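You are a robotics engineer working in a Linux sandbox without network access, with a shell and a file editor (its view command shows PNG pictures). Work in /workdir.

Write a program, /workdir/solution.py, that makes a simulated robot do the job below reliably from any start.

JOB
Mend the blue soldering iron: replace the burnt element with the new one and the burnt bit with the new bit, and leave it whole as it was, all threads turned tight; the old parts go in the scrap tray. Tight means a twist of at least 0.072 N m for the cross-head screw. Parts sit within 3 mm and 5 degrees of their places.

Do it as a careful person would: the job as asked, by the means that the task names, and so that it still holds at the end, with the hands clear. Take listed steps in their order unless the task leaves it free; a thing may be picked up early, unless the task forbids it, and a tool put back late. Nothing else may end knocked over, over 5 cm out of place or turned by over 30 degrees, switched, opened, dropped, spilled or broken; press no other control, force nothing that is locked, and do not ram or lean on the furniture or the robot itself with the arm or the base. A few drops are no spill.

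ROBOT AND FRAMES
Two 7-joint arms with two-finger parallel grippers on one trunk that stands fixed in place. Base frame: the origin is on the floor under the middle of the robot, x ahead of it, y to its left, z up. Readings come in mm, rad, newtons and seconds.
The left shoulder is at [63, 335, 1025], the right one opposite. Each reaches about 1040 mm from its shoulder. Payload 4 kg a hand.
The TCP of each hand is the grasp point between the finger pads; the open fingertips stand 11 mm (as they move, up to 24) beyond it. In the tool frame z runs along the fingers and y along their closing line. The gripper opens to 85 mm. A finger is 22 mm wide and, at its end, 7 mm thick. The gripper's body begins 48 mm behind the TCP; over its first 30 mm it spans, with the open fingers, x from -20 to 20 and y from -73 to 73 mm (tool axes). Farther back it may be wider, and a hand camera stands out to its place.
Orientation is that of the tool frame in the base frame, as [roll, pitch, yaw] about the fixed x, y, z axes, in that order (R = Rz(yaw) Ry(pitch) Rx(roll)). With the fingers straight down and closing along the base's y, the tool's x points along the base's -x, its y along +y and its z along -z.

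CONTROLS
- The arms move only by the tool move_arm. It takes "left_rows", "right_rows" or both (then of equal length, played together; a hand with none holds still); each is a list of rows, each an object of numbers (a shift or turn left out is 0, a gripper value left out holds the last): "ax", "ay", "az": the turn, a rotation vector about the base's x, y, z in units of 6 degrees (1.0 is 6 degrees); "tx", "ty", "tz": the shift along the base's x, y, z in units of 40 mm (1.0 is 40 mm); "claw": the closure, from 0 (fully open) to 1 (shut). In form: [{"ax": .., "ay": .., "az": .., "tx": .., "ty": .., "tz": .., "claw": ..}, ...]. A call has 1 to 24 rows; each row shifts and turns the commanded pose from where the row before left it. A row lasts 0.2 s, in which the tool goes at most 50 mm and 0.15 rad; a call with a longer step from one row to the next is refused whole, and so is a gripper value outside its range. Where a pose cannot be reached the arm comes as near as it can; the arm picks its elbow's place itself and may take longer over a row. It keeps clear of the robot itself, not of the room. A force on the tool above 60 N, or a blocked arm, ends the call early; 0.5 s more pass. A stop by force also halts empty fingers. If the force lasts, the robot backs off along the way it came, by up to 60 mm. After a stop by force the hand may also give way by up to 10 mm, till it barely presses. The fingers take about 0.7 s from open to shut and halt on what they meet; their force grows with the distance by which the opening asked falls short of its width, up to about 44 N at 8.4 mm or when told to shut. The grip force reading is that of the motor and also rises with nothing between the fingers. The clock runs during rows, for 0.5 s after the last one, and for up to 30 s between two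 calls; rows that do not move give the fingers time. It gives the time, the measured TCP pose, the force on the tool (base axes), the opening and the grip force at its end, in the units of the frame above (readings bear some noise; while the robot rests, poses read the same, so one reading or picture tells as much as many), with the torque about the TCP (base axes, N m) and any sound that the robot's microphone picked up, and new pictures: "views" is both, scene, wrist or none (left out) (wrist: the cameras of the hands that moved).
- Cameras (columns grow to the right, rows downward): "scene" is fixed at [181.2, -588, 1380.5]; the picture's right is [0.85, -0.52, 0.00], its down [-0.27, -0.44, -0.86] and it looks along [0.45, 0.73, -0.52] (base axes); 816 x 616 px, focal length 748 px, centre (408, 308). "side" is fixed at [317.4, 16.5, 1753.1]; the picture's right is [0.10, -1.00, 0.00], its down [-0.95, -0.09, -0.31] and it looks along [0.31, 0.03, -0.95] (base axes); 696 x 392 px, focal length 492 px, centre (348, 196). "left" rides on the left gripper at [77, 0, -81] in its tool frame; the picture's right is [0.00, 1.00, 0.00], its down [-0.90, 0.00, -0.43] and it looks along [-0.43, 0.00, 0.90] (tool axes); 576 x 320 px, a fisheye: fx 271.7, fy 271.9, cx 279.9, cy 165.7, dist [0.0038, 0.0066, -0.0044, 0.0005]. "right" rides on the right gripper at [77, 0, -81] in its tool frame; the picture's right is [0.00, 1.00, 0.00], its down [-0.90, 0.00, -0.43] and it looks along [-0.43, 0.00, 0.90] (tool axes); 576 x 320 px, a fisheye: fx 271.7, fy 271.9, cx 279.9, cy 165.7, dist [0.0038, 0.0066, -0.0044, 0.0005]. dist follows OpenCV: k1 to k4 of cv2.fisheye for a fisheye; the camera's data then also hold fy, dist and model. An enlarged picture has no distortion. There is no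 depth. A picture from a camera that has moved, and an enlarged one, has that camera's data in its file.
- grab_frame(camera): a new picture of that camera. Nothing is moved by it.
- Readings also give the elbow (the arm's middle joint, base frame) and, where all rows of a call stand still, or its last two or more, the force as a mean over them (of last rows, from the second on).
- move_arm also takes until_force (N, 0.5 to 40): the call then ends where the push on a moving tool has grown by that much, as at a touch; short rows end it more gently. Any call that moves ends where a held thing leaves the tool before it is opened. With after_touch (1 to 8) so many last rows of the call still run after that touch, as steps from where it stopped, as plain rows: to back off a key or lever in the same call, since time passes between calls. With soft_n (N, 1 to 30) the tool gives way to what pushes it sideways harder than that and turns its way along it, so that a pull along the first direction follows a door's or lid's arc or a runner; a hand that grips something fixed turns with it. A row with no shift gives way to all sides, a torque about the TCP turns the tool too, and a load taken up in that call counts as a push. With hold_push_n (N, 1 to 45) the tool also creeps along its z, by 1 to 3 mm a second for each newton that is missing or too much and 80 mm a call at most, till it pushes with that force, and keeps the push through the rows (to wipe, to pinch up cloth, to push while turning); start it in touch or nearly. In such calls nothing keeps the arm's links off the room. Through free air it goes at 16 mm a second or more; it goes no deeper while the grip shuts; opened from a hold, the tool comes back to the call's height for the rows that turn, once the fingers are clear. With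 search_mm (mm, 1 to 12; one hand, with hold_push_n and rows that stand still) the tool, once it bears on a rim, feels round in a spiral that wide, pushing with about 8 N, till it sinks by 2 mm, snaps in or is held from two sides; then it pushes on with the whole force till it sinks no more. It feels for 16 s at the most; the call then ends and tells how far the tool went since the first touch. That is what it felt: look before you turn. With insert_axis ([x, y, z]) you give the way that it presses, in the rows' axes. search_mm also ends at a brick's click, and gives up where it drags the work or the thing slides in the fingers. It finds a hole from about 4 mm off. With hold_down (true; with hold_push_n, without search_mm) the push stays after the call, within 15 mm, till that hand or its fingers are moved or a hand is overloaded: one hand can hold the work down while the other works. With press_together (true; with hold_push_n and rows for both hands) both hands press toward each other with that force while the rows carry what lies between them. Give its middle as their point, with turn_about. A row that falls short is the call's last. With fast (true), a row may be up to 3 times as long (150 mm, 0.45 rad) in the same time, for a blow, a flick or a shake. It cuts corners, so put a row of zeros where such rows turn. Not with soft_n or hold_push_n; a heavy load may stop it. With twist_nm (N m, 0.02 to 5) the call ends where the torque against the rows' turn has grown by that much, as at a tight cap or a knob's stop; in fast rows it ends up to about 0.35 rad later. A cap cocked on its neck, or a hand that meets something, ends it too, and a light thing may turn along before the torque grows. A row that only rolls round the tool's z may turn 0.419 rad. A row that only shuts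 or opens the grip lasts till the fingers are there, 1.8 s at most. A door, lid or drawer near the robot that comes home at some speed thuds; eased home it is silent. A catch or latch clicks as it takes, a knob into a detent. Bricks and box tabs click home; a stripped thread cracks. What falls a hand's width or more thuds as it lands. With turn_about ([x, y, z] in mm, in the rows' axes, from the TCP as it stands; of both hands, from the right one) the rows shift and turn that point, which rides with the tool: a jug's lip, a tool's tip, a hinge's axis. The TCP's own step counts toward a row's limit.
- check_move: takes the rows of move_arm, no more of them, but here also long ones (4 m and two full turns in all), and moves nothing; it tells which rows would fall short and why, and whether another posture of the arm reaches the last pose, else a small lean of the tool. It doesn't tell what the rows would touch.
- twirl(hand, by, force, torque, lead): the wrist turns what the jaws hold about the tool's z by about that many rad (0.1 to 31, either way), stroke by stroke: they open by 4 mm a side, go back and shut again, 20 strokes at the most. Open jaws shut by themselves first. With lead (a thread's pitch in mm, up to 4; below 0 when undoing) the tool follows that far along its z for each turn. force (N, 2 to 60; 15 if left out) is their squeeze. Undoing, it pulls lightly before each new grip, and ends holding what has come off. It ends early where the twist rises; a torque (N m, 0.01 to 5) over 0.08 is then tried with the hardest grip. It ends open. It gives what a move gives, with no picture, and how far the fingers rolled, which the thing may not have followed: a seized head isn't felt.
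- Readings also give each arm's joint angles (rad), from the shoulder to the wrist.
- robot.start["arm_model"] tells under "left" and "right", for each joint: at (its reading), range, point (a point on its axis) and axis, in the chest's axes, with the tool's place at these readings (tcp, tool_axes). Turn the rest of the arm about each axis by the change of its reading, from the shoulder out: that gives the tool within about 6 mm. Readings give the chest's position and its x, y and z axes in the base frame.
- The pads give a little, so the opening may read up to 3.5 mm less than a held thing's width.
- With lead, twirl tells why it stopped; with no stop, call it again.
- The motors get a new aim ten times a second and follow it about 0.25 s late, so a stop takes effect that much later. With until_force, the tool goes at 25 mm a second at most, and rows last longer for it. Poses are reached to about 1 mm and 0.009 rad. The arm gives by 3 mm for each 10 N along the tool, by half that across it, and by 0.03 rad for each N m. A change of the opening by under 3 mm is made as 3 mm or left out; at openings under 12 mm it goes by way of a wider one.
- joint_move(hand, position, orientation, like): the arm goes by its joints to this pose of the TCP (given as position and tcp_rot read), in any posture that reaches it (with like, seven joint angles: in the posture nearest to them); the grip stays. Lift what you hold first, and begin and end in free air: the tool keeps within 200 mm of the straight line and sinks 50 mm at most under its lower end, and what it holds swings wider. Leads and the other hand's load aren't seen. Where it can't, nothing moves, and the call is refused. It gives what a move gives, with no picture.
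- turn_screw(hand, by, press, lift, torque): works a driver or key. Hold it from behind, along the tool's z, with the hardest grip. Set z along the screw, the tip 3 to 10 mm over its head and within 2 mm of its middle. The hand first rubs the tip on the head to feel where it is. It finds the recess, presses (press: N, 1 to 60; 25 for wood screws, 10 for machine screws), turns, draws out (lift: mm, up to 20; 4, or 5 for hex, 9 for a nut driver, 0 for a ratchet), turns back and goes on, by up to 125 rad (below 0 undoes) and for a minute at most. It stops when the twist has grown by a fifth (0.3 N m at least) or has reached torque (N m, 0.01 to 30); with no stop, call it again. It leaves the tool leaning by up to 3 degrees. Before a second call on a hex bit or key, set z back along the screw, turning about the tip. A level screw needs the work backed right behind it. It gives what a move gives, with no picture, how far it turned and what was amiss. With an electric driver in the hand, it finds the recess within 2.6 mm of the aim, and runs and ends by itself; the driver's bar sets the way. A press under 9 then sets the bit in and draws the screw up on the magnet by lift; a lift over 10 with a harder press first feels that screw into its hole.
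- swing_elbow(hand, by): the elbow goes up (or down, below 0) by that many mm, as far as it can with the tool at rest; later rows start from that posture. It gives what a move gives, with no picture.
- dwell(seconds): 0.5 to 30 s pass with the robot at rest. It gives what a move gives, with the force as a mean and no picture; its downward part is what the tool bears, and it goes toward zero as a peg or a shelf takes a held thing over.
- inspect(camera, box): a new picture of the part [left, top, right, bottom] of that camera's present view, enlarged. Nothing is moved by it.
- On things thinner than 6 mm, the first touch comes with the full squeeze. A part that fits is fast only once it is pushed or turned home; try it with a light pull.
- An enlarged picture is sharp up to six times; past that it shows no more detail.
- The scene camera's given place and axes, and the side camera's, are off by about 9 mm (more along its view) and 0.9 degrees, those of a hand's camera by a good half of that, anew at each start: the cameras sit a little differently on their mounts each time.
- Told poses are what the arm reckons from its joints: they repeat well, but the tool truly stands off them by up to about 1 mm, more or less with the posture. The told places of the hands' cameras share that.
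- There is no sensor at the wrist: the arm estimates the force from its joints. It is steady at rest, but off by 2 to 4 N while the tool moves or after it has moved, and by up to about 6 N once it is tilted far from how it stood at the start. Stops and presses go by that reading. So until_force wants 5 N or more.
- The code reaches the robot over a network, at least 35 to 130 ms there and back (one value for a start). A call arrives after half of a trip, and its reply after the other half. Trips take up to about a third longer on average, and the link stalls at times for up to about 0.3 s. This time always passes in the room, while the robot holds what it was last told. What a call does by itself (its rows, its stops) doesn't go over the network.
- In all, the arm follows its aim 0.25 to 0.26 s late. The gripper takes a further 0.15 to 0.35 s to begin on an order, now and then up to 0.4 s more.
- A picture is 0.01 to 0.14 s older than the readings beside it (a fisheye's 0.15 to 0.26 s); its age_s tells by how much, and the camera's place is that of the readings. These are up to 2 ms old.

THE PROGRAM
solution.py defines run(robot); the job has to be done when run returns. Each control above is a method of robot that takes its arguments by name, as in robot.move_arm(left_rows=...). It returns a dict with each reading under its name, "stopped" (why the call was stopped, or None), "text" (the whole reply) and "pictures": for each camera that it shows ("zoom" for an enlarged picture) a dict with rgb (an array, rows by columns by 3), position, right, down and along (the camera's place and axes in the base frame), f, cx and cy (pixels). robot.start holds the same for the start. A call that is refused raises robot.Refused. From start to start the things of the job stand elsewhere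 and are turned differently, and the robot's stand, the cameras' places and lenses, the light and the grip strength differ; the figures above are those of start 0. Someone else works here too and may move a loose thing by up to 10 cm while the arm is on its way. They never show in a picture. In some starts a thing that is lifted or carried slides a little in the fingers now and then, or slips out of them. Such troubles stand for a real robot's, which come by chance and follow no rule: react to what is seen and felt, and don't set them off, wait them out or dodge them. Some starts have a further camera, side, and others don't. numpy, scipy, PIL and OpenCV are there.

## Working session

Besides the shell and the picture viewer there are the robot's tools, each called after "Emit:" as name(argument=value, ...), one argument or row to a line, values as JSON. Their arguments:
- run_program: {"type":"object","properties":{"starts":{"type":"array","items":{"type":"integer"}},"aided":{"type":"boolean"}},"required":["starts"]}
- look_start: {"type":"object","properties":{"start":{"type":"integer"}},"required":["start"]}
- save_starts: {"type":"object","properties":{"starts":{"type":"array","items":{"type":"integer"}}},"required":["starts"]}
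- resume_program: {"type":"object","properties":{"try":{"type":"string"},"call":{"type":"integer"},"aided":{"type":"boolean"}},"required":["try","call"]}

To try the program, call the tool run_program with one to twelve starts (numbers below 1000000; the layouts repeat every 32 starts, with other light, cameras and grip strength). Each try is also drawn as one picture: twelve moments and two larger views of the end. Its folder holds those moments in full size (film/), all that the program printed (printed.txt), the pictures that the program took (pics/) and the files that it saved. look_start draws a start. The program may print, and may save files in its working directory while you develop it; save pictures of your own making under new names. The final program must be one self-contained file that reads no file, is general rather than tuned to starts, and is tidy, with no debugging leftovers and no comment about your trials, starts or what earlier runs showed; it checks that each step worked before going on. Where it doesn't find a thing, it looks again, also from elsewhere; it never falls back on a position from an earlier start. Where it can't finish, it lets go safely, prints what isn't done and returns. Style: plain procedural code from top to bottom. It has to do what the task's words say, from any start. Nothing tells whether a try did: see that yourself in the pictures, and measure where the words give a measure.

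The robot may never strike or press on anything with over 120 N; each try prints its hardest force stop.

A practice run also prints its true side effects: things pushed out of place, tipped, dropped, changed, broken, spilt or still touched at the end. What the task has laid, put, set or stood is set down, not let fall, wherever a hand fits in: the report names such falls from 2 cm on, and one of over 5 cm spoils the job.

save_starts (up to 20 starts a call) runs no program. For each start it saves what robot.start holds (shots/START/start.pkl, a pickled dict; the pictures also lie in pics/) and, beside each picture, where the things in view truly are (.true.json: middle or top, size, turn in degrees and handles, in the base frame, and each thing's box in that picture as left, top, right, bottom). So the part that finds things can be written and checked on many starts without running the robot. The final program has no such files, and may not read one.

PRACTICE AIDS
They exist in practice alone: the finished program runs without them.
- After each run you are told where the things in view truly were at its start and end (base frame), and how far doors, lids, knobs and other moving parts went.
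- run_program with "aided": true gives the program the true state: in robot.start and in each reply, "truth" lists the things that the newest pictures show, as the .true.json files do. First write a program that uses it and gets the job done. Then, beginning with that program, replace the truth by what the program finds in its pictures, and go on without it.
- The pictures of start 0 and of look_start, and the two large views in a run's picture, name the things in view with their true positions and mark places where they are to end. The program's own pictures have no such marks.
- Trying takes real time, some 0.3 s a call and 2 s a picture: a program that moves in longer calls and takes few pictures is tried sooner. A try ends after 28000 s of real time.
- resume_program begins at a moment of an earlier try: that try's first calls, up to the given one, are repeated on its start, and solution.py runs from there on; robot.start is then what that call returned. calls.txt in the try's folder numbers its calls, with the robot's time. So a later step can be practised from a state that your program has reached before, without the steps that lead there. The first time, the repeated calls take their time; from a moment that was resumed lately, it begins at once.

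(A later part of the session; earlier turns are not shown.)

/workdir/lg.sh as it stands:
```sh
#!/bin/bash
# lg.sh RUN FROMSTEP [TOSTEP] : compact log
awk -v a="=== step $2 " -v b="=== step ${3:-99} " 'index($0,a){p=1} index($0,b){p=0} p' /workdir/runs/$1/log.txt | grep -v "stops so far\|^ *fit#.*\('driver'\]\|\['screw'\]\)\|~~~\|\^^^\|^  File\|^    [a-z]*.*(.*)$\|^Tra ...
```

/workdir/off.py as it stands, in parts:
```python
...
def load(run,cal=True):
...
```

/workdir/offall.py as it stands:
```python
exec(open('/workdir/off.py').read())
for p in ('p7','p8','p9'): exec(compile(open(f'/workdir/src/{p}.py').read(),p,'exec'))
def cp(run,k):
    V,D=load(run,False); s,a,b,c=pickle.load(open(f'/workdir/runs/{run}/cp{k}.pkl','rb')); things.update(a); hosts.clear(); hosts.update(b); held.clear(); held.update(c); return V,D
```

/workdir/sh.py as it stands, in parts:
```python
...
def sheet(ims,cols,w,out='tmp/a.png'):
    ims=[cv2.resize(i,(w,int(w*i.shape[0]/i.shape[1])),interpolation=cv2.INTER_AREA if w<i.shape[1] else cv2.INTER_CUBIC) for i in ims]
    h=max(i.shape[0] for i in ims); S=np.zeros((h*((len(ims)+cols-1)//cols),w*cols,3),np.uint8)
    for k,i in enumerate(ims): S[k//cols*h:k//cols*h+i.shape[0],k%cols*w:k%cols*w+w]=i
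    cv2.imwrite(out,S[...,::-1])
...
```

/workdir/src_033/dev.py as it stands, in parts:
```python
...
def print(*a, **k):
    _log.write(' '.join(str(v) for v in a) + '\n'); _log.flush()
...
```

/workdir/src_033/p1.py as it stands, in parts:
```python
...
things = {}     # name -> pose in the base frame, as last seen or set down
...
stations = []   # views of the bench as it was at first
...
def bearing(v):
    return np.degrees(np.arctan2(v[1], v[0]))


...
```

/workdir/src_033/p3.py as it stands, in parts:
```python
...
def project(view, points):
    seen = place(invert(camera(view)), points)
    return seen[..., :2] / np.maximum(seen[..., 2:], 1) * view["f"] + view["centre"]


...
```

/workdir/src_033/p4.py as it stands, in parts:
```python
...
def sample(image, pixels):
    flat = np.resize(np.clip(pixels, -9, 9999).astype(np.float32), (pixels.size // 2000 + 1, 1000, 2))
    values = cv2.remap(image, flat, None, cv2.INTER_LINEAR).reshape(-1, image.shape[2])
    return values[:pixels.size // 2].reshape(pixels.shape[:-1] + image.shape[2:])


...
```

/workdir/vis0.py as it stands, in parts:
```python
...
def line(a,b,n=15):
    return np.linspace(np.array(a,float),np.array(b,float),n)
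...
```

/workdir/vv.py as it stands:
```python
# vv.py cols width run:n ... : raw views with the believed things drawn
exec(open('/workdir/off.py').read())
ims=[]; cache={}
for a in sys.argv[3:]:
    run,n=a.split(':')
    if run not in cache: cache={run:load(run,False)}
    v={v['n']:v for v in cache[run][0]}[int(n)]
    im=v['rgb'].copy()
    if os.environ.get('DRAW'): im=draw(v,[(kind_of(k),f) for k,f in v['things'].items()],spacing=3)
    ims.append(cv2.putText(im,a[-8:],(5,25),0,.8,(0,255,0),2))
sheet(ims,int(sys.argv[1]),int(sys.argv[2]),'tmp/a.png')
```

```bash
cd /workdir && W=200 ./lg.sh 033_start26 3 4 | head -40; W=200 ./lg.sh 033_start26 7 9 | head -120
```

```text
=== step 3 taking out the first screw call 603 t 1283.7 real 1402
>take (first screw,(<[738.9 -73.9 752.7] z[-0. -0. 1.]>)) c 603 t 1283.7
 choose_grip -> (4.44,right,(74,11.50,(-11.70,0,22.10)),[ 0.6 1.22 0.52 2.13 0.2 -1.51 -0.46]) 
 fit#242 v [609] ['iron', 'element'] q 0.80 d [-0.79 0.19 1.54] [-0. -0. 0.02]
 confirm (right,first screw,0) -> True 
 grip_and_lift -> True w 8.7 F [ 0.4 0. -0.2]
take -> right 
>deliver c 615 t 1308.8
FORCED DROP (3, 'way') first screw [ 477.81 -124.1 886.55]
 TEXT move_arm ['heard: thud']
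>hunt (first screw,[ 477.82 -123.69 887.19]) c 619 t 1318.4
 revisit 71 629 734
 search#17 screw [633, 635] [ 450. -202.] [16. 22.] 629 (<[ 448.4 -213.9 759.3] z[ 0. 0. -1.]>,-0.06)
 search#18 screw [638, 643] [ 672. -141.] [14. 18.] 629 (<[ 670.6 -126. 744.8] z[-0. -1. 0.]>,0.55)
HUNTED first screw <[ 670.6 -126. 744.8] z[-0. -1. 0.]> [([586.0, -11.0, 887.0], 0, 63.0), ([671.0, -136.0, 744.0], 90, -175.0)]
=== step 7 fitting the new element call 752 t 1581.8 real 1651
>take (new element,(<[574. -29.2 869.9] z[-0. -0. 1.]>)) c 752 t 1581.8
 choose_grip -> (1.71,left,(58,32,(0,0,15)),[-0.35 0.73 -0.52 1.75 -1.09 0.71 2.14]) 
 fit#269 v [755] ['pivot', 'element'] q 0.08 d [-0.37 2.24 -1.02] [0. 0. 4.75]
 search#28 element [755] [461. 78.] [110 110] None (<[558.2 33.9 779.3] z[ 0.05 -0.96 -0.27]>,0.21)
 fit#270 v [757] ['pivot', 'element'] q 0.09 d [ 2.69 -0.19 -0.74] [ 0. 0. -0.91]
 search#29 element [757] [461. 78.] [110 110] None (<[518.6 36.6 766.1] z[0.98 0.07 0.18]>,0.26)
 fit#271 v [759] ['pivot', 'element'] q 0.08 d [ 0.03 -0.33 0.05] [-0. -0. -0.27]
 search#30 element [759] [461. 78.] [110 110] None (<[519. 28.2 768. ] z[0.99 0.08 0.13]>,0.32)
 >hunt (new element,[461.42 78.38 740.04]) c 759 t 1603.4
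 revisit 50 766 12216
 search#31 element [768, 770] [453. 55.] [64. 75.] None (<[461.5 97.4 765.5] z[-0.41 0.89 0.17]>,0.21)
 search#32 element [775, 777] [438. 147.] [37. 50.] None (<[403.3 202.9 770.3] z[ 0.39 -0.9 -0.2 ]>,0.33)
 revisit 47 784 6975
 search#33 element [786, 788] [455. 97.] [67. 74.] None (<[404.4 205. 772.2] z[ 0.41 -0.88 -0.23]>,0.56)
HUNTED new element <[404.4 205. 772.2] z[ 0.41 -0.88 -0.23]> [([424.0, 161.0, 760.0], 104, -155.0)]
 confirm (left,new element,0) -> False 
>take (new element,(<[574. -29.2 869.9] z[-0. -0. 1.]>)) c 792 t 1700.2
 choose_grip -> (2.37,left,(75,32,(0,0,15)),[-0.77 1.2 -1.05 2.14 0.98 -0.4 0.43]) 
 fit#272 v [795] ['pivot', 'element'] q 0.63 d [ 1.21 -1.06 -0.8 ] [ 0.6 0.19 -0.2 ]
 search#34 element [795] [425. 161.] [110 110] None (<[403.4 205.8 771.3] z[ 0.41 -0.88 -0.23]>,0.62)
 fit#273 v [795] ['element'] q 0.62 d [ 0. -0. -0.] [0. 0. 0.04]
 confirm (left,new element,0) -> True 
 grip_and_lift -> True w 17.9 F [ 2.5 -0.8 -1.7]
take -> left 
>deliver c 802 t 1717.8
FORCED DROP (7, 'way') new element [441.71 185.81 827.18]
>hunt (new element,[440.66 185.44 827.13]) c 807 t 1725.4
 revisit 43 811 5601
 search#35 element [815, 817] [454. 83.] [60. 74.] None (<[435. 132.1 772.2] z[ 0.49 -0.84 -0.24]>,0.42)
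 revisit 50 820 12007
 search#36 element [822, 824] [452. 70.] [63. 91.] None (<[435.4 132.4 771.9] z[ 0.47 -0.85 -0.23]>,0.60)
HUNTED new element <[435.4 132.4 771.9] z[ 0.47 -0.85 -0.23]> [([458.0, 90.0, 760.0], 104, -161.0)]
>take (new element,(<[574. -29.2 869.9] z[-0. -0. 1.]>)) c 827 t 1785.2
 choose_grip -> (11.23,left,(88,55,(0,0,15)),[-0.68 1.32 -0.76 2.09 1.33 -0.84 0.29]) 
 route left 0 cost 10.5 [470.08 69.11 826.56] [ 0.73 0.82 0.18 1.4 -0.01 1.17 0.48]
 fit#274 v [830] ['pivot', 'element'] q 0.43 d [ 0.7 -0.55 -0.71] [0.16 0.33 1.43]
 search#37 element [830] [459. 90.] [110 110] None (<[434.7 132.8 771.7] z[ 0.47 -0.85 -0.24]>,0.44)
 fit#275 v [832] ['pivot', 'element'] q 0.44 d [ 0.98 -0.48 -0.52] [ 0.01 0.3 -1.31]
 search#38 element [832] [459. 90.] [110 110] None (<[434.7 132.5 771.5] z[ 0.47 -0.85 -0.24]>,0.44)
 fit#276 v [834] ['pivot', 'element'] q 0.45 d [ 1.03 -0.38 -0.56] [ 0.09 0.28 -0.88]
 search#39 element [834] [459. 90.] [110 110] None (<[434.8 132.8 771.4] z[ 0.47 -0.85 -0.24]>,0.45)
 fit#277 v [834] ['element'] q 0.48 d [ 0. -0. -0.] [ 0. 0. -19.74]
 confirm (left,new element,0) -> True 
 grip_and_lift -> True w 17.9 F [ 0.3 0.2 -3.1]
take -> left 
>deliver c 839 t 1816.6
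 fit#278 v [846] ['iron'] q 0.72 d [ 1.41 -0.05 -0.58] [-0. -0. -0.]
 confirm (left,iron,0) -> True 
 fit#279 v [847] ['pivot', 'element'] q 0.52 d [-0.7 0.02 -0.36] [-0. 0.43 -0.03]
 fit#280 v [847] ['pivot', 'element'] q 0.51 d [-0.8 0.09 -0.28] [ 0.01 0.35 -0.12]
 fit#281 v [847] ['element'] q 0.58 d [ 0. 0. -0.] [-0. -0. -3.17]
 fit#282 v [849] ['iron'] q 0.70 d [0.15 0.12 0.05] [-0. -0. 0.]
 confirm (left,iron,0) -> True 
 fit#283 v [850] ['pivot', 'element'] q 0.58 d [-0.04 0.03 0.07] [ 0. -0.02 -0.03]
 fit#284 v [850] ['pivot', 'element'] q 0.55 d [-0.15 0.06 0.19] [-0.01 -0.1 -0.07]
 fit#285 v [850] ['element'] q 0.59 d [0. 0. 0.] [-0. 0. -1.37]
 STOP 858 move_arm stopped in row 9 (left hand): TOUCH
 lower_into -> True foot-goal [-0.16 -1.17 -1.56] F [-2.3 -2.3 3.1] TRUE [576.0, -30.0, 919.0] [869.0, 969.0] tilt 0 yaw -150.0
 fit#286 v [862] ['iron', 'element'] q 0.71 d [0.43 0.17 0.53] [-0. -0. 0.06]
 fit#287 v [862] ['element'] q 0.72 d [-0.06 0.15 -0.12] [ 0.26 0.02 -0.01]
confirm (left,new element,0) -> True 
=== step 8 putting in the third screw call 864 t 1862.0 real 1924
>take (third screw,(<[587. -10. 877.9] z[-0. -0. 1.]>)) c 864 t 1862.0
 choose_grip -> (321.10,right,(90,11.50,(-11,0,21.50)),None) 
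 >lay_in_the_open (third screw) c 864 t 1862.0
 fit#288 v [868] ['pivot', 'screw'] q 0.34 d [ 0.13 1.36 -0.73] [ 0.58 -0.02 -0. ]
 search#40 screw [868] [667. -32.] [7 7] None (<[680.2 -39.2 744.8] z[-0.87 0.5 0. ]>,0.73)
 confirm (left,third screw) -> True 
 grip_and_lift -> True w 18.8 F [ 1.3 -1.5 -2.5]
 >set_in_the_open (left,[-8.37 0. 21.74],25) c 874 t 1877.8
FORCED DROP (8, 'way') third screw [ 657.79 -19.38 1022.84]
 TEXT move_arm ['heard: thud']
>take (third screw,(<[587. -10. 877.9] z[-0. -0. 1.]>)) c 878 t 1888.2
 choose_grip -> (2.53,left,(74,11.50,(-11.70,0,22.10)),[-0.12 1.29 -0.3 0.74 -0.86 1.73 2.08]) 
 fit#289 v [881] ['iron', 'element'] q 0.58 d [-1.21 -1.92 -0.38] [ 0. -0. 0.01]
 fit#291 v [883] ['iron', 'element'] q 0.67 d [ 0.08 -0.62 -1.09] [ 0. -0. 0.04]
 fit#293 v [885] ['iron', 'element'] q 0.65 d [-0.1 -0.57 -0.63] [0. 0. 0.02]
 >hunt (third screw,[585.78 -13.05 875.76]) c 885 t 1898.7
 revisit 47 893 5383
 search#41 screw [906, 912] [ 550. -119.] [9. 9.] 893 (<[ 546. -120.2 744.8] z[0.74 0.67 0. ]>,0.21)
 search#42 screw [916, 920] [ 553. -153.] [ 5. 14.] 893 (<[ 547.5 -137.6 744.8] z[ 0.87 -0.5 0. ]>,0.30)
 search#43 screw [929, 931] [454. 76.] [53. 40.] 893 (<[408.9 41.4 759.3] z[ 0. 0. -1.]>,0.34)
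 search#44 screw [936, 940] [ 662. -297.] [7. 7.] 893 (<[ 654.4 -294.5 744.8] z[ 0.99 -0.1 0. ]>,0.11)
 revisit 50 947 8228
 search#45 screw [949, 951] [453. 55.] [50. 61.] 947 (<[474. 58.9 744.8] z[-0.31 0.95 0. ]>,0.27)
 search#46 screw [957, 961] [799. -62.] [12. 13.] 947 (<[816.1 -69.3 744.8] z[-0.91 0.41 0. ]>,0.63)
HUNTED third screw <[816.1 -69.3 744.8] z[-0.91 0.41 0. ]> [([809.0, -66.0, 744.0], 89, -113.0), ([671.0, -136.0, 744.0], 89, -176.0)]
 confirm (left,third screw,0) -> False 
>take (third screw,(<[585.8 -13. 875.8] z[-0. -0. 1.]>)) c 964 t 2075.1
 choose_grip -> (3412.75,right,(90,11.50,(-11,0,21.50)),None) 
 >lay_in_the_open (third screw) c 964 t 2075.1
 route right 3 cost 199.5 [744.9 -37.63 788.37] [ 0.97 1.24 0.45 1.26 1.15 0.67 -2.24]
lution.py", line 1841, in g
<run_path>.NoWay: the right hand finds no way to get there
Trouble in putting in the third screw: the right hand finds no way to get there
>take (third screw,(<[585.8 -13. 875.8] z[-0. -0. 1.]>)) c 965 t 2077.3
 choose_grip -> (3412.75,right,(90,11.50,(-11,0,21.50)),None) 
 >lay_in_the_open (third screw) c 965 t 2077.3
 route right 3 cost 199.5 [744.9 -37.63 788.37] [ 0.97 1.24 0.45 1.26 1.15 0.67 -2.24]
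lution.py", line 1841, in g
<run_path>.NoWay: the right hand finds no way to get there
Trouble in putting in the third screw: the right hand finds no way to get there
>take (third screw,(<[585.8 -13. 875.8] z[-0. -0. 1.]>)) c 966 t 2078.8
 choose_grip -> (3412.75,right,(90,11.50,(-11,0,21.50)),None) 
 >lay_in_the_open (third screw) c 966 t 2078.8
 route left 3 cost 199.7 [744.9 -37.63 788.37] [ 0.83 1.14 0.49 1.63 0.08 -0.64 -0.55]
olution.py", line 1841, in g
<run_path>.NoWay: the left hand finds no way to get there
Trouble in putting in the third screw: the left hand finds no way to get there
>take (third screw,(<[585.8 -13. 875.8] z[-0. -0. 1.]>)) c 967 t 2081.1
 choose_grip -> (3412.75,right,(90,11.50,(-11,0,21.50)),None) 
 >lay_in_the_open (third screw) c 967 t 2081.1
 route right 3 cost 199.5 [744.9 -37.63 788.37] [ 0.97 1.24 0.45 1.26 1.15 0.67 -2.24]
lution.py", line 1841, in g
<run_path>.NoWay: the right hand finds no way to get there
Trouble in putting in the third screw: the right hand finds no way to get there
GAVE UP
```

```bash
cd /workdir && cat > t_when.py <<'EOF'
# t_when.py RUN NAME : when the true place of a thing changed
import pickle,sys,numpy as np
D=pickle.load(open(f'/workdir/runs/{sys.argv[1]}/D.pkl','rb')); last=None
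for v in D['views']:
    t=v['true'].get(sys.argv[2])
    s=t and [(x['centre'],x.get('tilt'),x.get('yaw')) for x in t]
    if s!=last: print(v['n'],v['tag'],s)
    last=s
EOF
python t_when.py 033_start26 "new element" | head; grep -n "thud" runs/033_start26/log.txt | head -20; python t_when.py 033_start26 "cross screwdriver" | (head -5; echo ...; tail -5)
```

```text
4 survey [([462.0, 78.0, 789.0], 0, -134.0)]
55 survey [([424.0, 161.0, 760.0], 104, -155.0)]
811 7 [([458.0, 90.0, 760.0], 104, -161.0)]
846 7 [([648.0, 69.0, 891.0], 1, -154.0)]
847 7 [([648.0, 69.0, 891.0], 0, -154.0)]
849 7 [([644.0, 73.0, 891.0], 1, -151.0)]
862 7 [([576.0, -30.0, 918.0], 0, -150.0)]
999 9 [([575.0, -30.0, 918.0], 0, -150.0)]
20:   TEXT move_arm ['heard: thud']
443:   TEXT move_arm ['heard: thud']
598:   TEXT move_arm ['heard: thud']
878:   TEXT move_arm ['heard: thud']
4 survey [([470.0, -128.0, 755.0], 0, 60.0)]
192 2 [([475.0, -251.0, 748.0], 157, 21.0)]
228 2 [([451.0, -73.0, 953.0], 158, -89.0)]
255 2 [([536.0, -20.0, 1089.0], 82, -41.0)]
257 2 [([548.0, -28.0, 1009.0], 88, -55.0)]
...
```

```bash
cd /workdir && W=200 ./lg.sh 033_start26 1 3 | grep -v "watch\|spun\|stroke" | head -90
```

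```text
=== step 1 scrapping the burnt bit call 71 t 180.8 real 204
>take (old bit,(<[ 713.9 -345.6 759. ] z[-0.95 0.32 -0. ]>,<[ 655.1 -326. 759. ] z[ 0.95 -0.32 0. ]>)) c 71 t 180.8
 choose_grip -> (3.50,right,(62,41,(0,0,18)),[ 0.44 0.66 0.53 1.73 2.78 -0.38 -0.09]) 
 fit#0 v [74] ['iron', 'element'] q 0.60 d [ 0.03 -0.11 -0.38] [-0. -0. 0.13]
 fit#1 v [74] ['bit'] q 0.62 d [-0.07 -0.07 -0.37] [ 0.06 -0.14 -0. ]
 confirm (right,old bit,64.00) -> True 
 grip_and_lift -> True w 8.1 F [ 1.1 1.3 -2.3]
take -> right 
>deliver c 79 t 195.3
 route right 0 cost 2.5 [ 666.92 -329.94 875.22] [ 0.42 0.65 0.49 1.73 2.84 -0.36 -0.15]
FORCED DROP (1, 'way') old bit [ 523.4 -60.38 1050.9 ]
 TEXT move_arm ['heard: thud']
>take (old bit,(<[ 713.9 -345.6 759. ] z[-0.95 0.32 -0. ]>,<[ 655.1 -326. 759. ] z[ 0.95 -0.32 0. ]>)) c 83 t 202.0
 choose_grip -> (3.25,right,(62,41,(0,0,18)),[ 0.42 0.66 0.51 1.73 2.82 -0.37 -0.13]) 
 fit#2 v [86] ['iron', 'element'] q 0.60 d [ 0.54 -0.25 -1.48] [ 0. -0. -0.07]
 fit#3 v [86] ['bit'] q 0.07 d [ 0.05 -0.02 -0.06] [0.02 0.02 0. ]
 fit#4 v [88] ['iron', 'element'] q 0.59 d [-0.01 -0.38 0.3 ] [ 0. -0. 0.04]
 fit#5 v [88] ['bit'] q 0.06 d [ 0.05 -0.03 -0.08] [ 0.02 0.03 -0. ]
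 fit#6 v [90] ['iron', 'element'] q 0.62 d [-0.21 0.35 0.35] [ 0. -0. 0.02]
 fit#7 v [90] ['bit'] q 0.07 d [-0.08 -0. -0. ] [-0. -0.06 0. ]
 >hunt (old bit,[574.98 -30.01 946.23]) c 90 t 213.0
 revisit 50 98 5468
 search#6 bit [106, 110] [475. -37.] [36. 31.] 98 (<[498.6 -25.3 744.5] z[-0.82 -0.57 -0.01]>,0.86)
HUNTED old bit <[498.6 -25.3 744.5] z[-0.82 -0.57 -0.01]> [([473.0, -43.0, 744.0], 90, 124.0)]
 confirm (right,old bit,64.38) -> False 
>take (old bit,(<[ 713.9 -345.6 759. ] z[-0.95 0.32 -0. ]>,<[ 655.1 -326. 759. ] z[ 0.95 -0.32 0. ]>)) c 113 t 270.3
 choose_grip -> (4.45,right,(90,39,(0,0,21.50)),[-0.2 0.96 -0.49 0.95 0.41 1.31 -0.52]) 
 route right 0 cost 3.0 [466.11 -47.73 820.76] [ 1.21 0.92 1.07 1.68 -0.9 1.1 -2.4 ]
 fit#8 v [117] ['pivot', 'bit'] q 0.87 d [ 0.45 -0.31 0.28] [ 0.13 -0.39 0. ]
 search#7 bit [117] [457. -54.] [7 7] None (<[498.9 -25. 742.7] z[-0.83 -0.56 0.02]>,0.88)
 confirm (right,old bit,0) -> True 
 STOP 123 move_arm stopped in row 3 (right hand): TOUCH
 STOP 125 move_arm stopped in row 9 (right hand): the held thing left the tool
>hunt (old bit,[498.03 -25.43 778.29]) c 126 t 290.6
 revisit 50 133 5446
 search#8 bit [142, 146] [477. -31.] [37. 30.] 133 (<[501.4 -20. 744.2] z[-0.84 -0.54 -0.01]>,0.82)
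HUNTED old bit <[501.4 -20. 744.2] z[-0.84 -0.54 -0.01]> [([476.0, -36.0, 744.0], 90, 122.0)]
>take (old bit,(<[ 713.9 -345.6 759. ] z[-0.95 0.32 -0. ]>,<[ 655.1 -326. 759. ] z[ 0.95 -0.32 0. ]>)) c 151 t 344.5
 choose_grip -> (4.61,right,(90,39,(0,0,21.50)),[-0.2 0.96 -0.49 0.95 0.41 1.31 -0.52]) 
 route right 0 cost 3.1 [468.07 -41.47 820.37] [ 1.22 0.94 1.09 1.66 -0.92 1.12 -2.44]
 fit#9 v [155] ['pivot', 'bit'] q 0.87 d [ 0.41 -0.24 0.14] [ 0.44 -0.24 0. ]
 search#9 bit [155] [459. -47.] [7 7] None (<[501.2 -20.3 743.8] z[-0.85 -0.53 0.01]>,0.88)
 confirm (right,old bit,0) -> True 
 grip_and_lift -> True w 7.6 F [-1. 0.5 -1.6]
take -> right 
>deliver c 161 t 362.6
 fit#10 v [167] ['pivot', 'tray'] q 0.95 d [-0.3 0.41 -1.12] [-0. 0. -0.07]
 search#10 tray [167] [ 675. -364.] [110 110] None (<[ 675.2 -364.7 739.8] z[-0. -0. 1.]>,0.95)
 confirm (right,tray,0) -> True 
 fit#11 v [168] ['pivot', 'bit'] q 0.44 d [-0.08 0.15 0.2 ] [-0.01 0.06 0.02]
 fit#12 v [168] ['pivot', 'bit'] q 0.59 d [ 0.92 0.35 -0.22] [-0.03 -0.6 0.1 ]
 STOP 170 move_arm stopped in row 12 (right hand): TOUCH
 fit#13 v [173] ['pivot', 'tray'] q 0.95 d [-0.12 1.34 -0.08] [-0. -0. 0.04]
 search#11 tray [173] [ 675. -365.] [110 110] None (<[ 674.9 -366. 739.8] z[ 0. -0. 1.]>,0.95)
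confirm (right,tray) -> True 
=== step 2 undoing the screws call 174 t 390.6 real 389
>take (driver) c 174 t 390.6
 choose_grip -> (1.16,right,(90,86,(0,0,13)),None) 
 search#12 driver [177] [ 464. -138.] [110 110] None (<[ 417.7 -216.4 758.4] z[ 0.5 0.86 -0.04]>,0.62)
 confirm (right,driver,0) -> True 
 grip_and_lift -> True w 27.2 F [-0.8 1. -1.8]
take -> right 
>pass_driver (right) c 182 t 403.4
FORCED DROP (2, 'way') driver [ 372.66 -121.03 831.86]
>hunt (driver,[ 372.76 -121.03 831.96]) c 187 t 412.8
 revisit 71 192 13396
 search#13 driver [194, 196] [ 472. -133.] [ 72. 110.] None (<[ 546.5 -212.3 754.3] z[-0.95 -0.31 -0.02]>,0.29)
 search#14 driver [200, 204] [ 539. -227.] [53. 32.] None (None,0)
 revisit 61 208 11775
 search#15 driver [212, 214] [ 463. -135.] [ 80. 113.] None (<[ 380.5 -288.4 759.2] z[ 0.93 0.37 -0.08]>,0.62)
HUNTED driver <[ 380.5 -288.4 759.2] z[ 0.93 0.37 -0.08]> [([475.0, -251.0, 748.0], 157, 21.0)]
>take (driver) c 217 t 484.8
 choose_grip -> (1.47,right,(90,86,(0,0,13)),None) 
 search#16 driver [220] [ 466. -255.] [110 110] None (<[ 380.5 -287.4 757.9] z[ 0.93 0.35 -0.05]>,0.73)
 confirm (right,driver,0) -> True 
 grip_and_lift -> True w 27.2 F [-1.1 1.2 -1.7]
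take -> right 
>pass_driver (right) c 225 t 497.1
>drive (first screw,1) c 238 t 525.8
 take_stations -> lean 2.5
 fit#19 v [255] ['iron', 'element'] q 0.76 d [-0.1 0.57 0.13] [ 0. 0. -0.31]
 fit#20 v [257] ['iron', 'element'] q 0.78 d [-0.04 -0.57 0.59] [ 0. -0. 0.04]
 fit#21 v [258] ['iron', 'element'] q 0.73 d [ 0.25 -0.97 0.31] [-0. -0. -0.14]
 fit#26 v [262] ['iron', 'element'] q 0.76 d [-0.03 0.37 -0.18] [-0. -0. -0.04]
drive -> True 
>drive (second screw,1) c 361 t 781.5
 take_stations -> lean 5.0
 fit#95 v [370] ['iron', 'element'] q 0.74 d [1.08 0.63 0.18] [-0. 0. -0.02]
 fit#96 v [372] ['iron', 'element'] q 0.80 d [-1.81 -0.3 0.21] [-0. -0. 0.03]
 fit#97 v [373] ['iron', 'element'] q 0.72 d [-0.5 0.01 -0.35] [ 0. -0. -0.03]
```

```bash
cd /workdir && python t_when.py 032_start26 "new element" | head -4; sed -n 38,60p runs/033_start26/calls.txt | cut -c1-260; python vv.py 4 400 033_start26:43 033_start26:47 033_start26:50 033_start26:55 2>&1 | tail -1; python - <<'EOF'
import pickle,numpy as np
np.set_printoptions(precision=2,suppress=True,linewidth=200)
D=pickle.load(open('/workdir/runs/033_start26/D.pkl','rb'))
for n,name,t,r in D['moves']:
    if 44<=n<=58: print(n,name,t,r['left_position'],r['left_wrist_force'],r['left_joint angles'],r['right_position'])
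print([(v['n'],[t['centre'] for t in v['true'].get('new element',[])]) for v in D['views'] if v['n']<60])
EOF
```

```text
4 survey [([462.0, 78.0, 789.0], 0, -134.0)]
88 1 [([411.0, 68.0, 760.0], 104, -71.0)]
688 7 [([572.0, 253.0, 760.0], 103, 20.0)]
4502 12 [([568.0, 178.0, 760.0], 104, 51.0)]
38 114.2 s joint_move
39 114.6 s inspect
40 117.6 s joint_move
41 118.0 s inspect
42 120.7 s joint_move
43 121.1 s inspect
44 124.2 s joint_move
45 127.1 s joint_move
46 129.9 s joint_move
47 130.3 s inspect
48 132.8 s joint_move
49 135.1 s joint_move
50 135.5 s inspect
51 138.4 s joint_move
52 141.3 s joint_move
53 144.2 s joint_move
54 147.9 s joint_move
55 148.3 s inspect
56 152.2 s joint_move
57 152.6 s inspect
58 155.6 s joint_move
59 156.0 s inspect
60 158.7 s joint_move
44 joint_move 124.2 [663.9, -4.4, 1051.3] [-1.5, -0.3, -1.0] [0.349, 0.447, -0.112, 1.761, 1.171, -0.136, -1.03] [380.2, -430.1, 1124.8]
45 joint_move 127.1 [715.6, -38.2, 1012.9] [1.2, -2.1, 1.0] [0.103, 0.833, -0.143, 1.297, 1.829, -0.864, -1.019] [380.2, -430.1, 1124.7]
46 joint_move 129.9 [642.8, 157.3, 854.6] [2.1, -2.1, -1.1] [-0.157, 1.216, -0.169, 0.831, 2.447, -1.578, -0.988] [380.2, -430.1, 1124.7]
48 joint_move 132.8 [611.7, 139.0, 874.0] [2.0, -1.9, -1.0] [-0.276, 1.018, -0.246, 1.389, 2.215, -1.192, -0.782] [380.2, -430.1, 1124.7]
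49 joint_move 135.1 [517.8, 152.0, 855.0] [1.7, -1.0, -1.3] [-0.38, 0.817, -0.302, 1.948, 1.969, -0.82, -0.553] [380.2, -430.1, 1124.7]
51 joint_move 138.4 [695.4, 408.8, 947.3] [0.0, -1.8, -1.5] [-0.283, 0.517, -0.122, 1.868, 1.312, -0.094, -0.26] [380.2, -430.1, 1124.8]
52 joint_move 141.3 [561.0, 564.0, 1065.9] [0.6, -0.1, -1.8] [-0.166, 0.22, 0.082, 1.785, 0.628, 0.628, 0.044] [380.2, -430.2, 1124.7]
53 joint_move 144.2 [380.4, 429.5, 1121.1] [2.2, 0.2, -1.5] [-0.147, -0.077, 0.194, 1.707, -0.044, 1.346, 0.346] [380.2, -430.1, 1124.7]
54 joint_move 147.9 [380.1, 429.6, 1121.0] [1.2, 0.0, -1.9] [-0.148, -0.077, 0.195, 1.707, -0.047, 1.346, 0.349] [402.1, -426.8, 957.3]
56 joint_move 152.2 [380.1, 429.6, 1121.0] [0.8, -0.2, -2.0] [-0.148, -0.079, 0.195, 1.707, -0.047, 1.346, 0.349] [628.8, -399.8, 957.5]
58 joint_move 155.6 [380.1, 429.7, 1120.9] [0.8, 0.0, -2.1] [-0.148, -0.077, 0.195, 1.707, -0.047, 1.346, 0.349] [628.5, -170.2, 957.8]
[(4, [[462.0, 78.0, 789.0]]), (6, [[462.0, 78.0, 789.0]]), (8, [[462.0, 78.0, 789.0]]), (11, [[462.0, 78.0, 789.0]]), (13, [[462.0, 78.0, 789.0]]), (15, [[462.0, 78.0, 789.0]]), (17, [[462.0, 78.0, 789.0]]), (20, [[462.0, 78.0, 789.0]]), (22, [[462.0, 78.0, 789.0]]), (24, [[462.0, 78.0, 789.0]]), (27, [[462.0, 78.0, 789.0]]), (29, [[462.0, 78.0, 789.0]]), (31, [[462.0, 78.0, 789.0]]), (33, [[462.0, 78.0, 789.0]]), (36, [[462.0, 78.0, 789.0]]), (39, [[462.0, 78.0, 789.0]]), (41, [[462.0, 78.0, 789.0]]), (43, [[462.0, 78.0, 789.0]]), (47, [[462.0, 78.0, 789.0]]), (50, [[462.0, 78.0, 789.0]]), (55, [[424.0, 161.0, 760.0]]), (57, [[424.0, 161.0, 760.0]]), (59, [[424.0, 161.0, 760.0]])]
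```

```bash
cd /workdir && python vv.py 3 520 033_start18:652 033_start18:655 033_start26:638 033_start26:643 033_start26:957 033_start26:961 && W=200 ./lg.sh 033_start26 10 11 | head -8
```

```text
=== step 10 putting in the first screw call 1002 t 2149.0 real 2142
>take (first screw,(<[552.7 -28.6 876.3] z[-0. -0. 1.]>)) c 1002 t 2149.0
 choose_grip -> (200.32,right,(90,11.50,(-11,0,21.50)),None) 
 >lay_in_the_open (first screw) c 1002 t 2149.0
 route left 7 cost 21.9 [ 606.71 -135.5 788.32] [ 1.41 1.23 0.67 1.5 -1.8 -0.41 0.62]
olution.py", line 1841, in g
<run_path>.NoWay: the left hand finds no way to get there
Trouble in putting in the first screw: the left hand finds no way to get there
```

View /workdir/tmp/a.png

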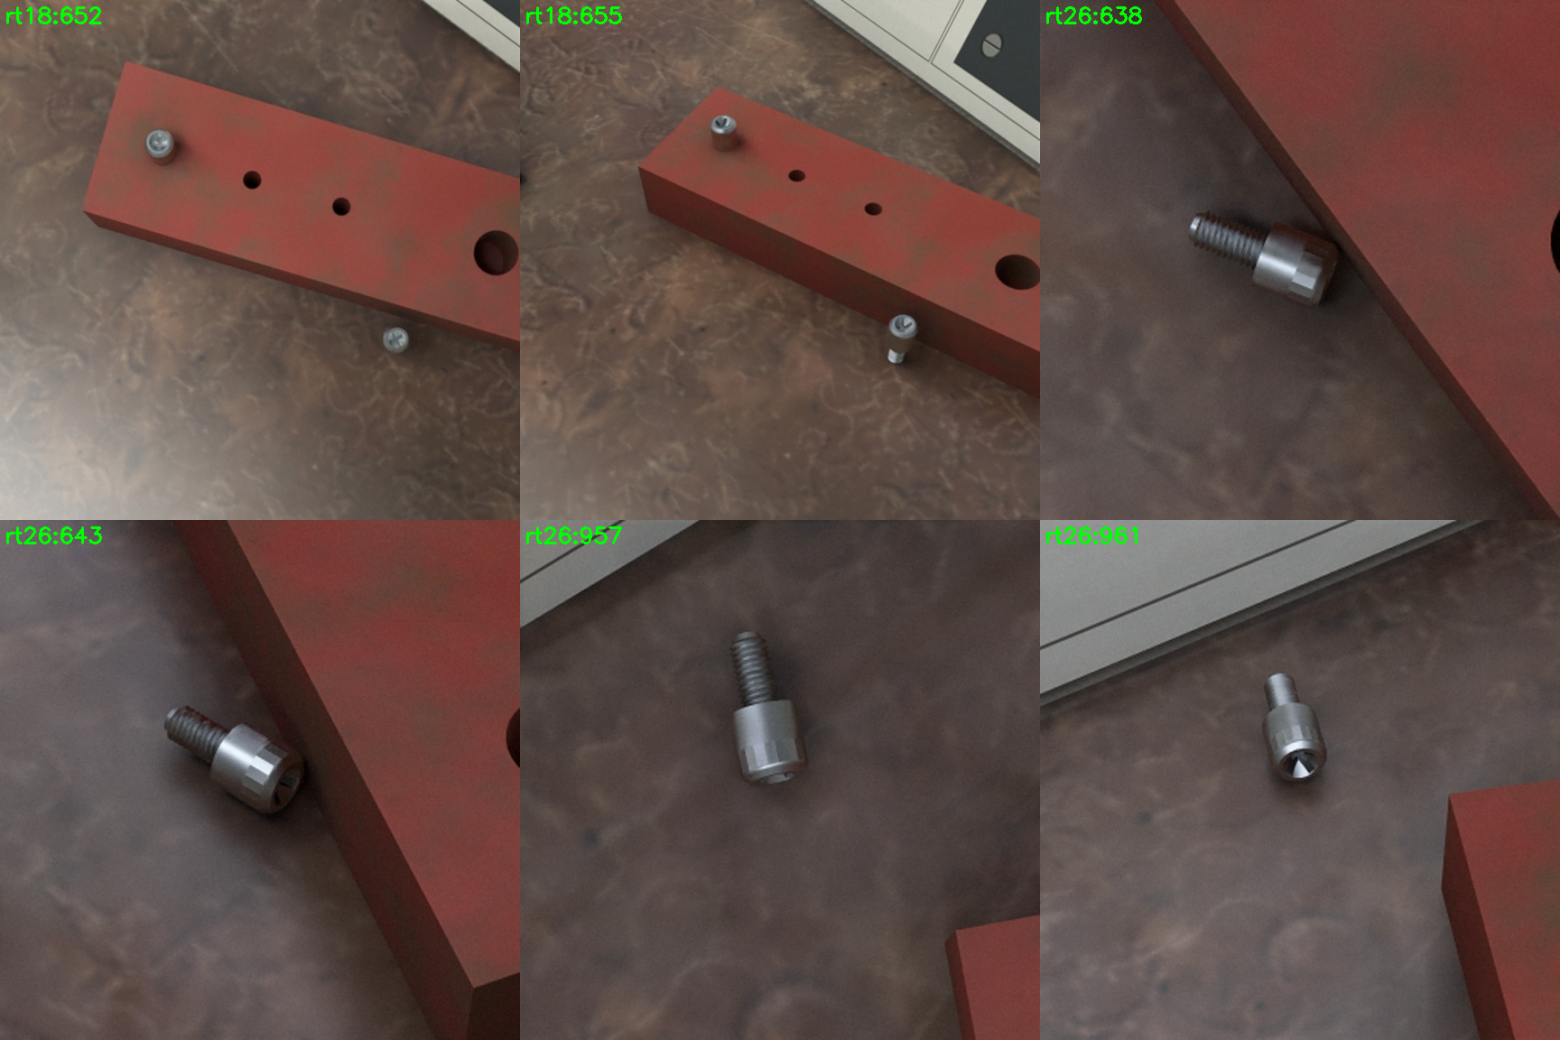

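```bash
cd /workdir && cat > t_leaf.py <<'EOF'
exec(open('/workdir/offall.py').read())
ims=[]
for run in ('033_start7','033_start13','033_start18','033_start26'):
    V,D=cp(run,1); I=things['iron']; print(run,I[0],bearing(I[1][:,0]))
    g=np.dstack(np.meshgrid(np.arange(500,-500,-1.25),np.arange(420,120,-1.25)))[...,::-1]
    g=np.dstack([g+I[0][:2],np.full(g.shape[:2],740.)])
    for v in [stations[k] for k in (0,5)]:
        im=sample(v['rgb'],project(v,g)).copy()
        for x in range(150,420,50): cv2.line(im,(0,int((420-x)/1.25)),(800,int((420-x)/1.25)),(0,255,0) if x!=250 else (255,0,0),1)
        for y in range(-400,500,100): cv2.line(im,(int((500-y)/1.25),0),(int((500-y)/1.25),10),(0,255,0) if y else (255,0,0),2)
        ims.append(im)
sheet(ims,2,800)
EOF
python t_leaf.py
```

```text
033_start7 [623.61  69.73 881.79] -0.14448317091226953
033_start13 [575.71 118.07 881.03] -1.0839897364418127
033_start18 [575.27  20.25 882.13] -0.409375955063325
033_start26 [574.66 -29.74 883.07] 0.0942892365621249
```

View /workdir/tmp/a.png

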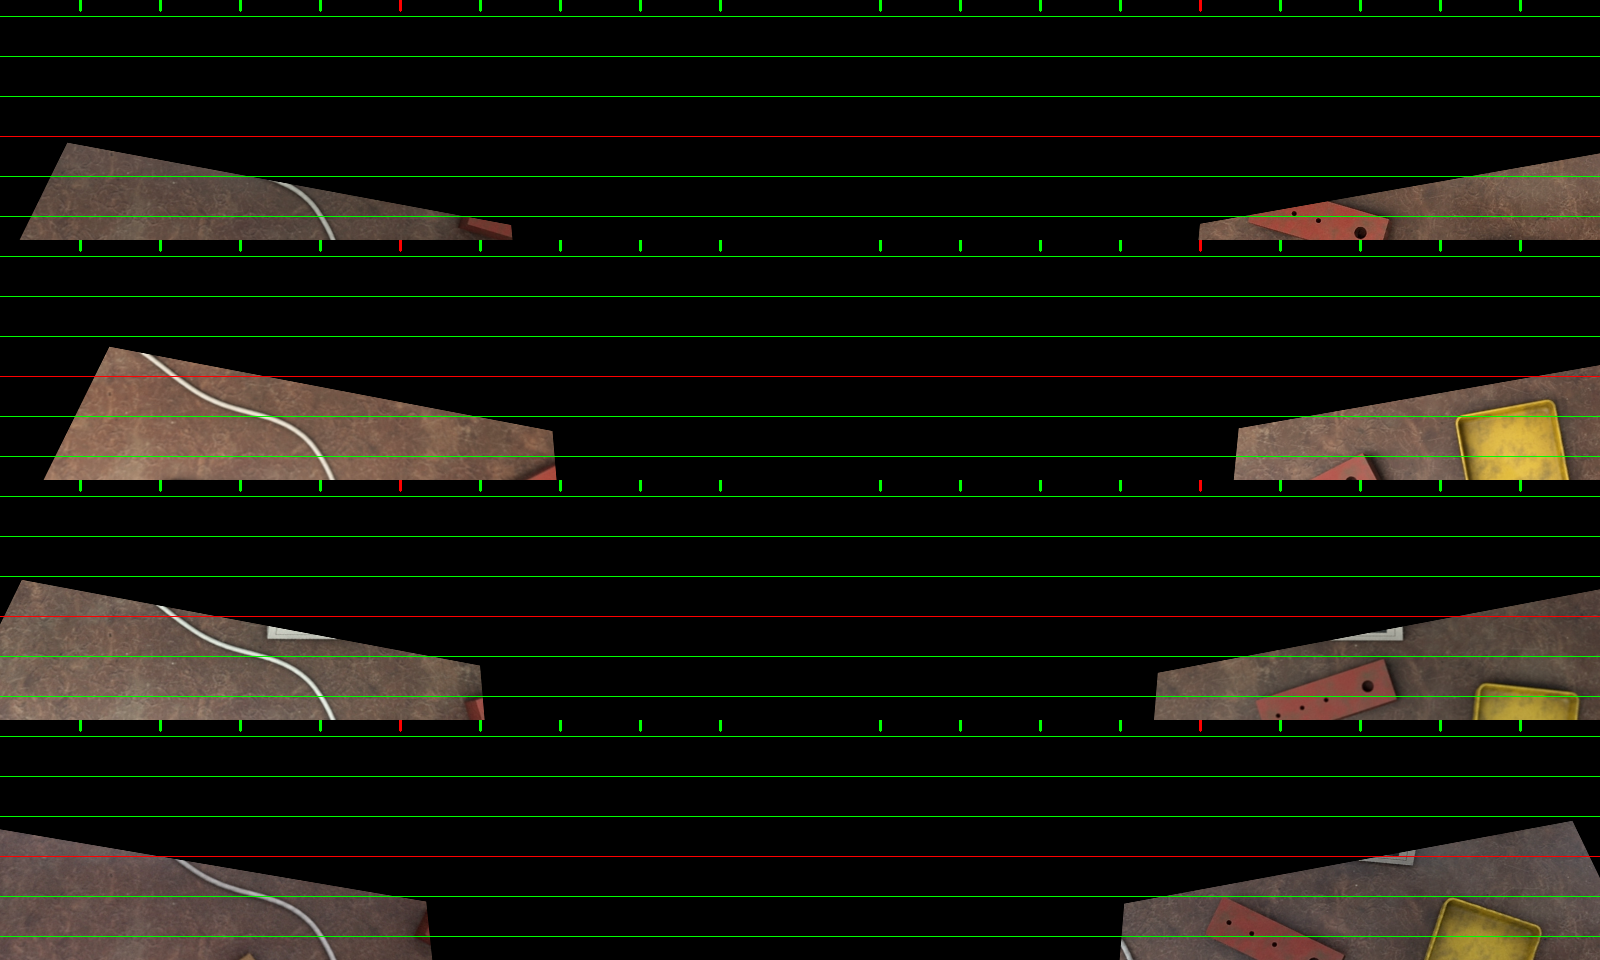

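```bash
cd /workdir && cat t_near.py; grep -n "leaflet" src/*.py
```

```text
exec(open('/workdir/t_kin.py').read().split("def job(st)")[0])
def job(a):
    st,kind=a
    setup(st); out=[]; dice=np.random.default_rng(st+100)
    for h in HANDS: setq(h,reading(h,'joint angles'))
    name='lost '+kind; I=things['iron']
    while len(out)<8:
        t,hh,_=SHAPES[kind]['rests'][kind in('bit','element')]
        R=about(UP,dice.uniform(0,360))@about(Y,t); m=place(I,(dice.uniform(-75,95),dice.uniform(-90,90),0)); m[2]=740+hh
        L=SHAPES[kind]['profile'][-1][0]; f=(m-R@(0,0,L/2),R); body=place(invert(I),place(f,np.linspace(0,L,12)[:,None]*UP))
        onb=(np.abs(body[:,:2]-(15,0))<(50,55)).all(1); f=shifted(f,6*UP*onb.any()); body=place(f,np.linspace(0,L,12)[:,None]*UP)
        things.pop(name,0)
        if gaps(body,0,bench=False).min()<(-12 if kind!='element' else 0) or np.linalg.norm(place(invert(I),body)[:,:2]-(32,0),axis=1).min()<14: continue
        things[name]=f; best=(99,); old=99
        sides=list(itertools.product((0,180),(0,25,45,62)))
        for hand,(rank,hold) in itertools.product(HANDS,enumerate(HOLDS[kind])):
            tools=[loose_grip(name,hold,*s)[0] for s in sides]
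            c=rate_routes(hand,[[backed(t,55),t,shifted(t,30*UP)] for t in tools],hold[1]+10,[name])[0]
            best=min(best,(c.min(),hold,sides[c.argmin()]))
            if rank<3 and not hold[3] and hold[2] in(0,90): old=min(old,c.min())
        out.append((kind,old,best,place(invert(I),m)[:2],bearing(R[:,2])))
    return out
with Pool(2) as P: R=sum(P.map(job,[(s,k) for k in sys.argv[1].split(',') for s in (1,3,5,18)],1),[])
for k in sys.argv[1].split(','):
    r=[x for x in R if x[0]==k]; print(k,'old ok',np.mean([x[1]<12 for x in r]),'new ok',np.mean([x[2][0]<12 for x in r]))
    for x in r:
        if x[2][0]>=12: print('   ',x[3].round(),round(x[4]),round(x[2][0]))
src/p2.py:55:    + [((x, -300, 0), (x, 140, 0), 30, top) for x, top in ((255, -75), (290, 0), (330, 125))],      # with the leaflet behind it
```

```bash
cd /workdir && sed -n 1,45p t_kin.py; python - <<'EOF'
import pickle
for s in (0,1,2,3,7,13,18,26):
    import glob,json
    f=glob.glob(f'/workdir/shots/{s}/pics/*scene*.true.json')
    if f:
        T=json.load(open(f[0])); T=T if isinstance(T,list) else T.get('things',T)
        print(s,[t['name'] for t in T] if s==0 else '',[(t['name'],t.get('centre'),t.get('size'),t.get('yaw')) for t in T if 'leaf' in t['name'] or 'sheet' in t['name'] or 'card' in t['name']])
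EOF
```

```text
import os; os.environ['OMP_NUM_THREADS']=os.environ['OPENBLAS_NUM_THREADS']='1'
exec(open('/workdir/t_all.py').read().split("if __name__")[0]); cv2.setNumThreads(1)
from multiprocessing import Pool
WAY=[]
def setq(h,q):
    at,fa,_,_=chain(h,q[None]); n=state['now']; n[h+'_joint angles']=q; n[h+'_position']=at[0]; n[h+'_tcp_rot']=Rotation.from_matrix(fa[0]).as_euler('xyz')
def joint_step(h,q):
    if h in held: WAY.append(chain(h,np.linspace(reading(h,'joint angles'),q,12))[0]); state['dq']+=np.abs(q-reading(h,'joint angles')).max()
    setq(h,q); return True
def play(h,rows,**k):
    p,R=pose(h); q=reading(h,'joint angles')[None]
    for r in rows:
        p=p+40*np.array([r[a] for a in('tx','ty','tz')]); R=turn(np.radians(6)*np.array([r[a] for a in('ax','ay','az')]))@R
        q=solve_joints(h,q,p[None],R[None],3)[0]
    setq(h,q[0])
def set_fingers(h,o): state['now'][h+'_gripper_width']=max(o,THICKNESS[kind_of(state['name'])])
def confirm(*a): return True
def see_grasp(*a,**k): return True
def lower_into(h,goal,d): move_to(h,join(goal,invert(held[h][1]))); return True
def job(st):
    setup(st); homes.clear(); out=[]
    for h in HANDS: setq(h,reading(h,'joint angles'))
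    for title,f,a in steps():
        if f is take_out: f,a=carry,(a[0],'rack',[upright((a[1],0,12.5))],9.5)
        if f is not carry or a[0] not in things or a[1] not in things: continue
        state['name']=a[0]; WAY.clear(); state['dq']=0; t=time.time()
        try: carry(*a)
        except Failed as e: out.append((st,title,999,999,999,999,999,0)); held.clear(); continue
        P=np.vstack(WAY); lo=np.minimum(P[[0,-1]].min(0),(470,-400,0)); hi=np.maximum(P[[0,-1]].max(0),(780,400,0))
        out.append((st,title,np.linalg.norm((P-np.clip(P,lo,hi))[:,:2],axis=1).max(),P[:,2].max(),np.linalg.norm(np.diff(P,axis=0),axis=1).sum(),state['dq'],len(WAY),time.time()-t))
    return out
with Pool(2) as P: R=sum(P.map(job,[int(a) for a in sys.argv[1:]],1),[])
A=np.array([r[2:] for r in R]); ok=A[:,0]<999; print('failed',[r[:2] for r in R if r[2]==999])
for t in dict.fromkeys(r[1] for r in R):
    a=np.array([r[2:] for r in R if r[1]==t and r[2]<999]); print('%-32s stray %3.0f max %3.0f  z %4.0f len %4.0f dq %.1f steps %.1f t %.0f'%(t,a[:,0].mean(),a[:,0].max(),*a[:,1:].mean(0)))
print('ALL',A[ok].mean(0),'stray>40:',(A[ok,0]>40).mean())
0 ['new element', 'new bit', 'cross-head screw', 'cross-head screw', 'burnt element', 'burnt bit', 'iron scrap'] []
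1  []
2  []
3  []
7  []
13  []
18  []
26  []
```

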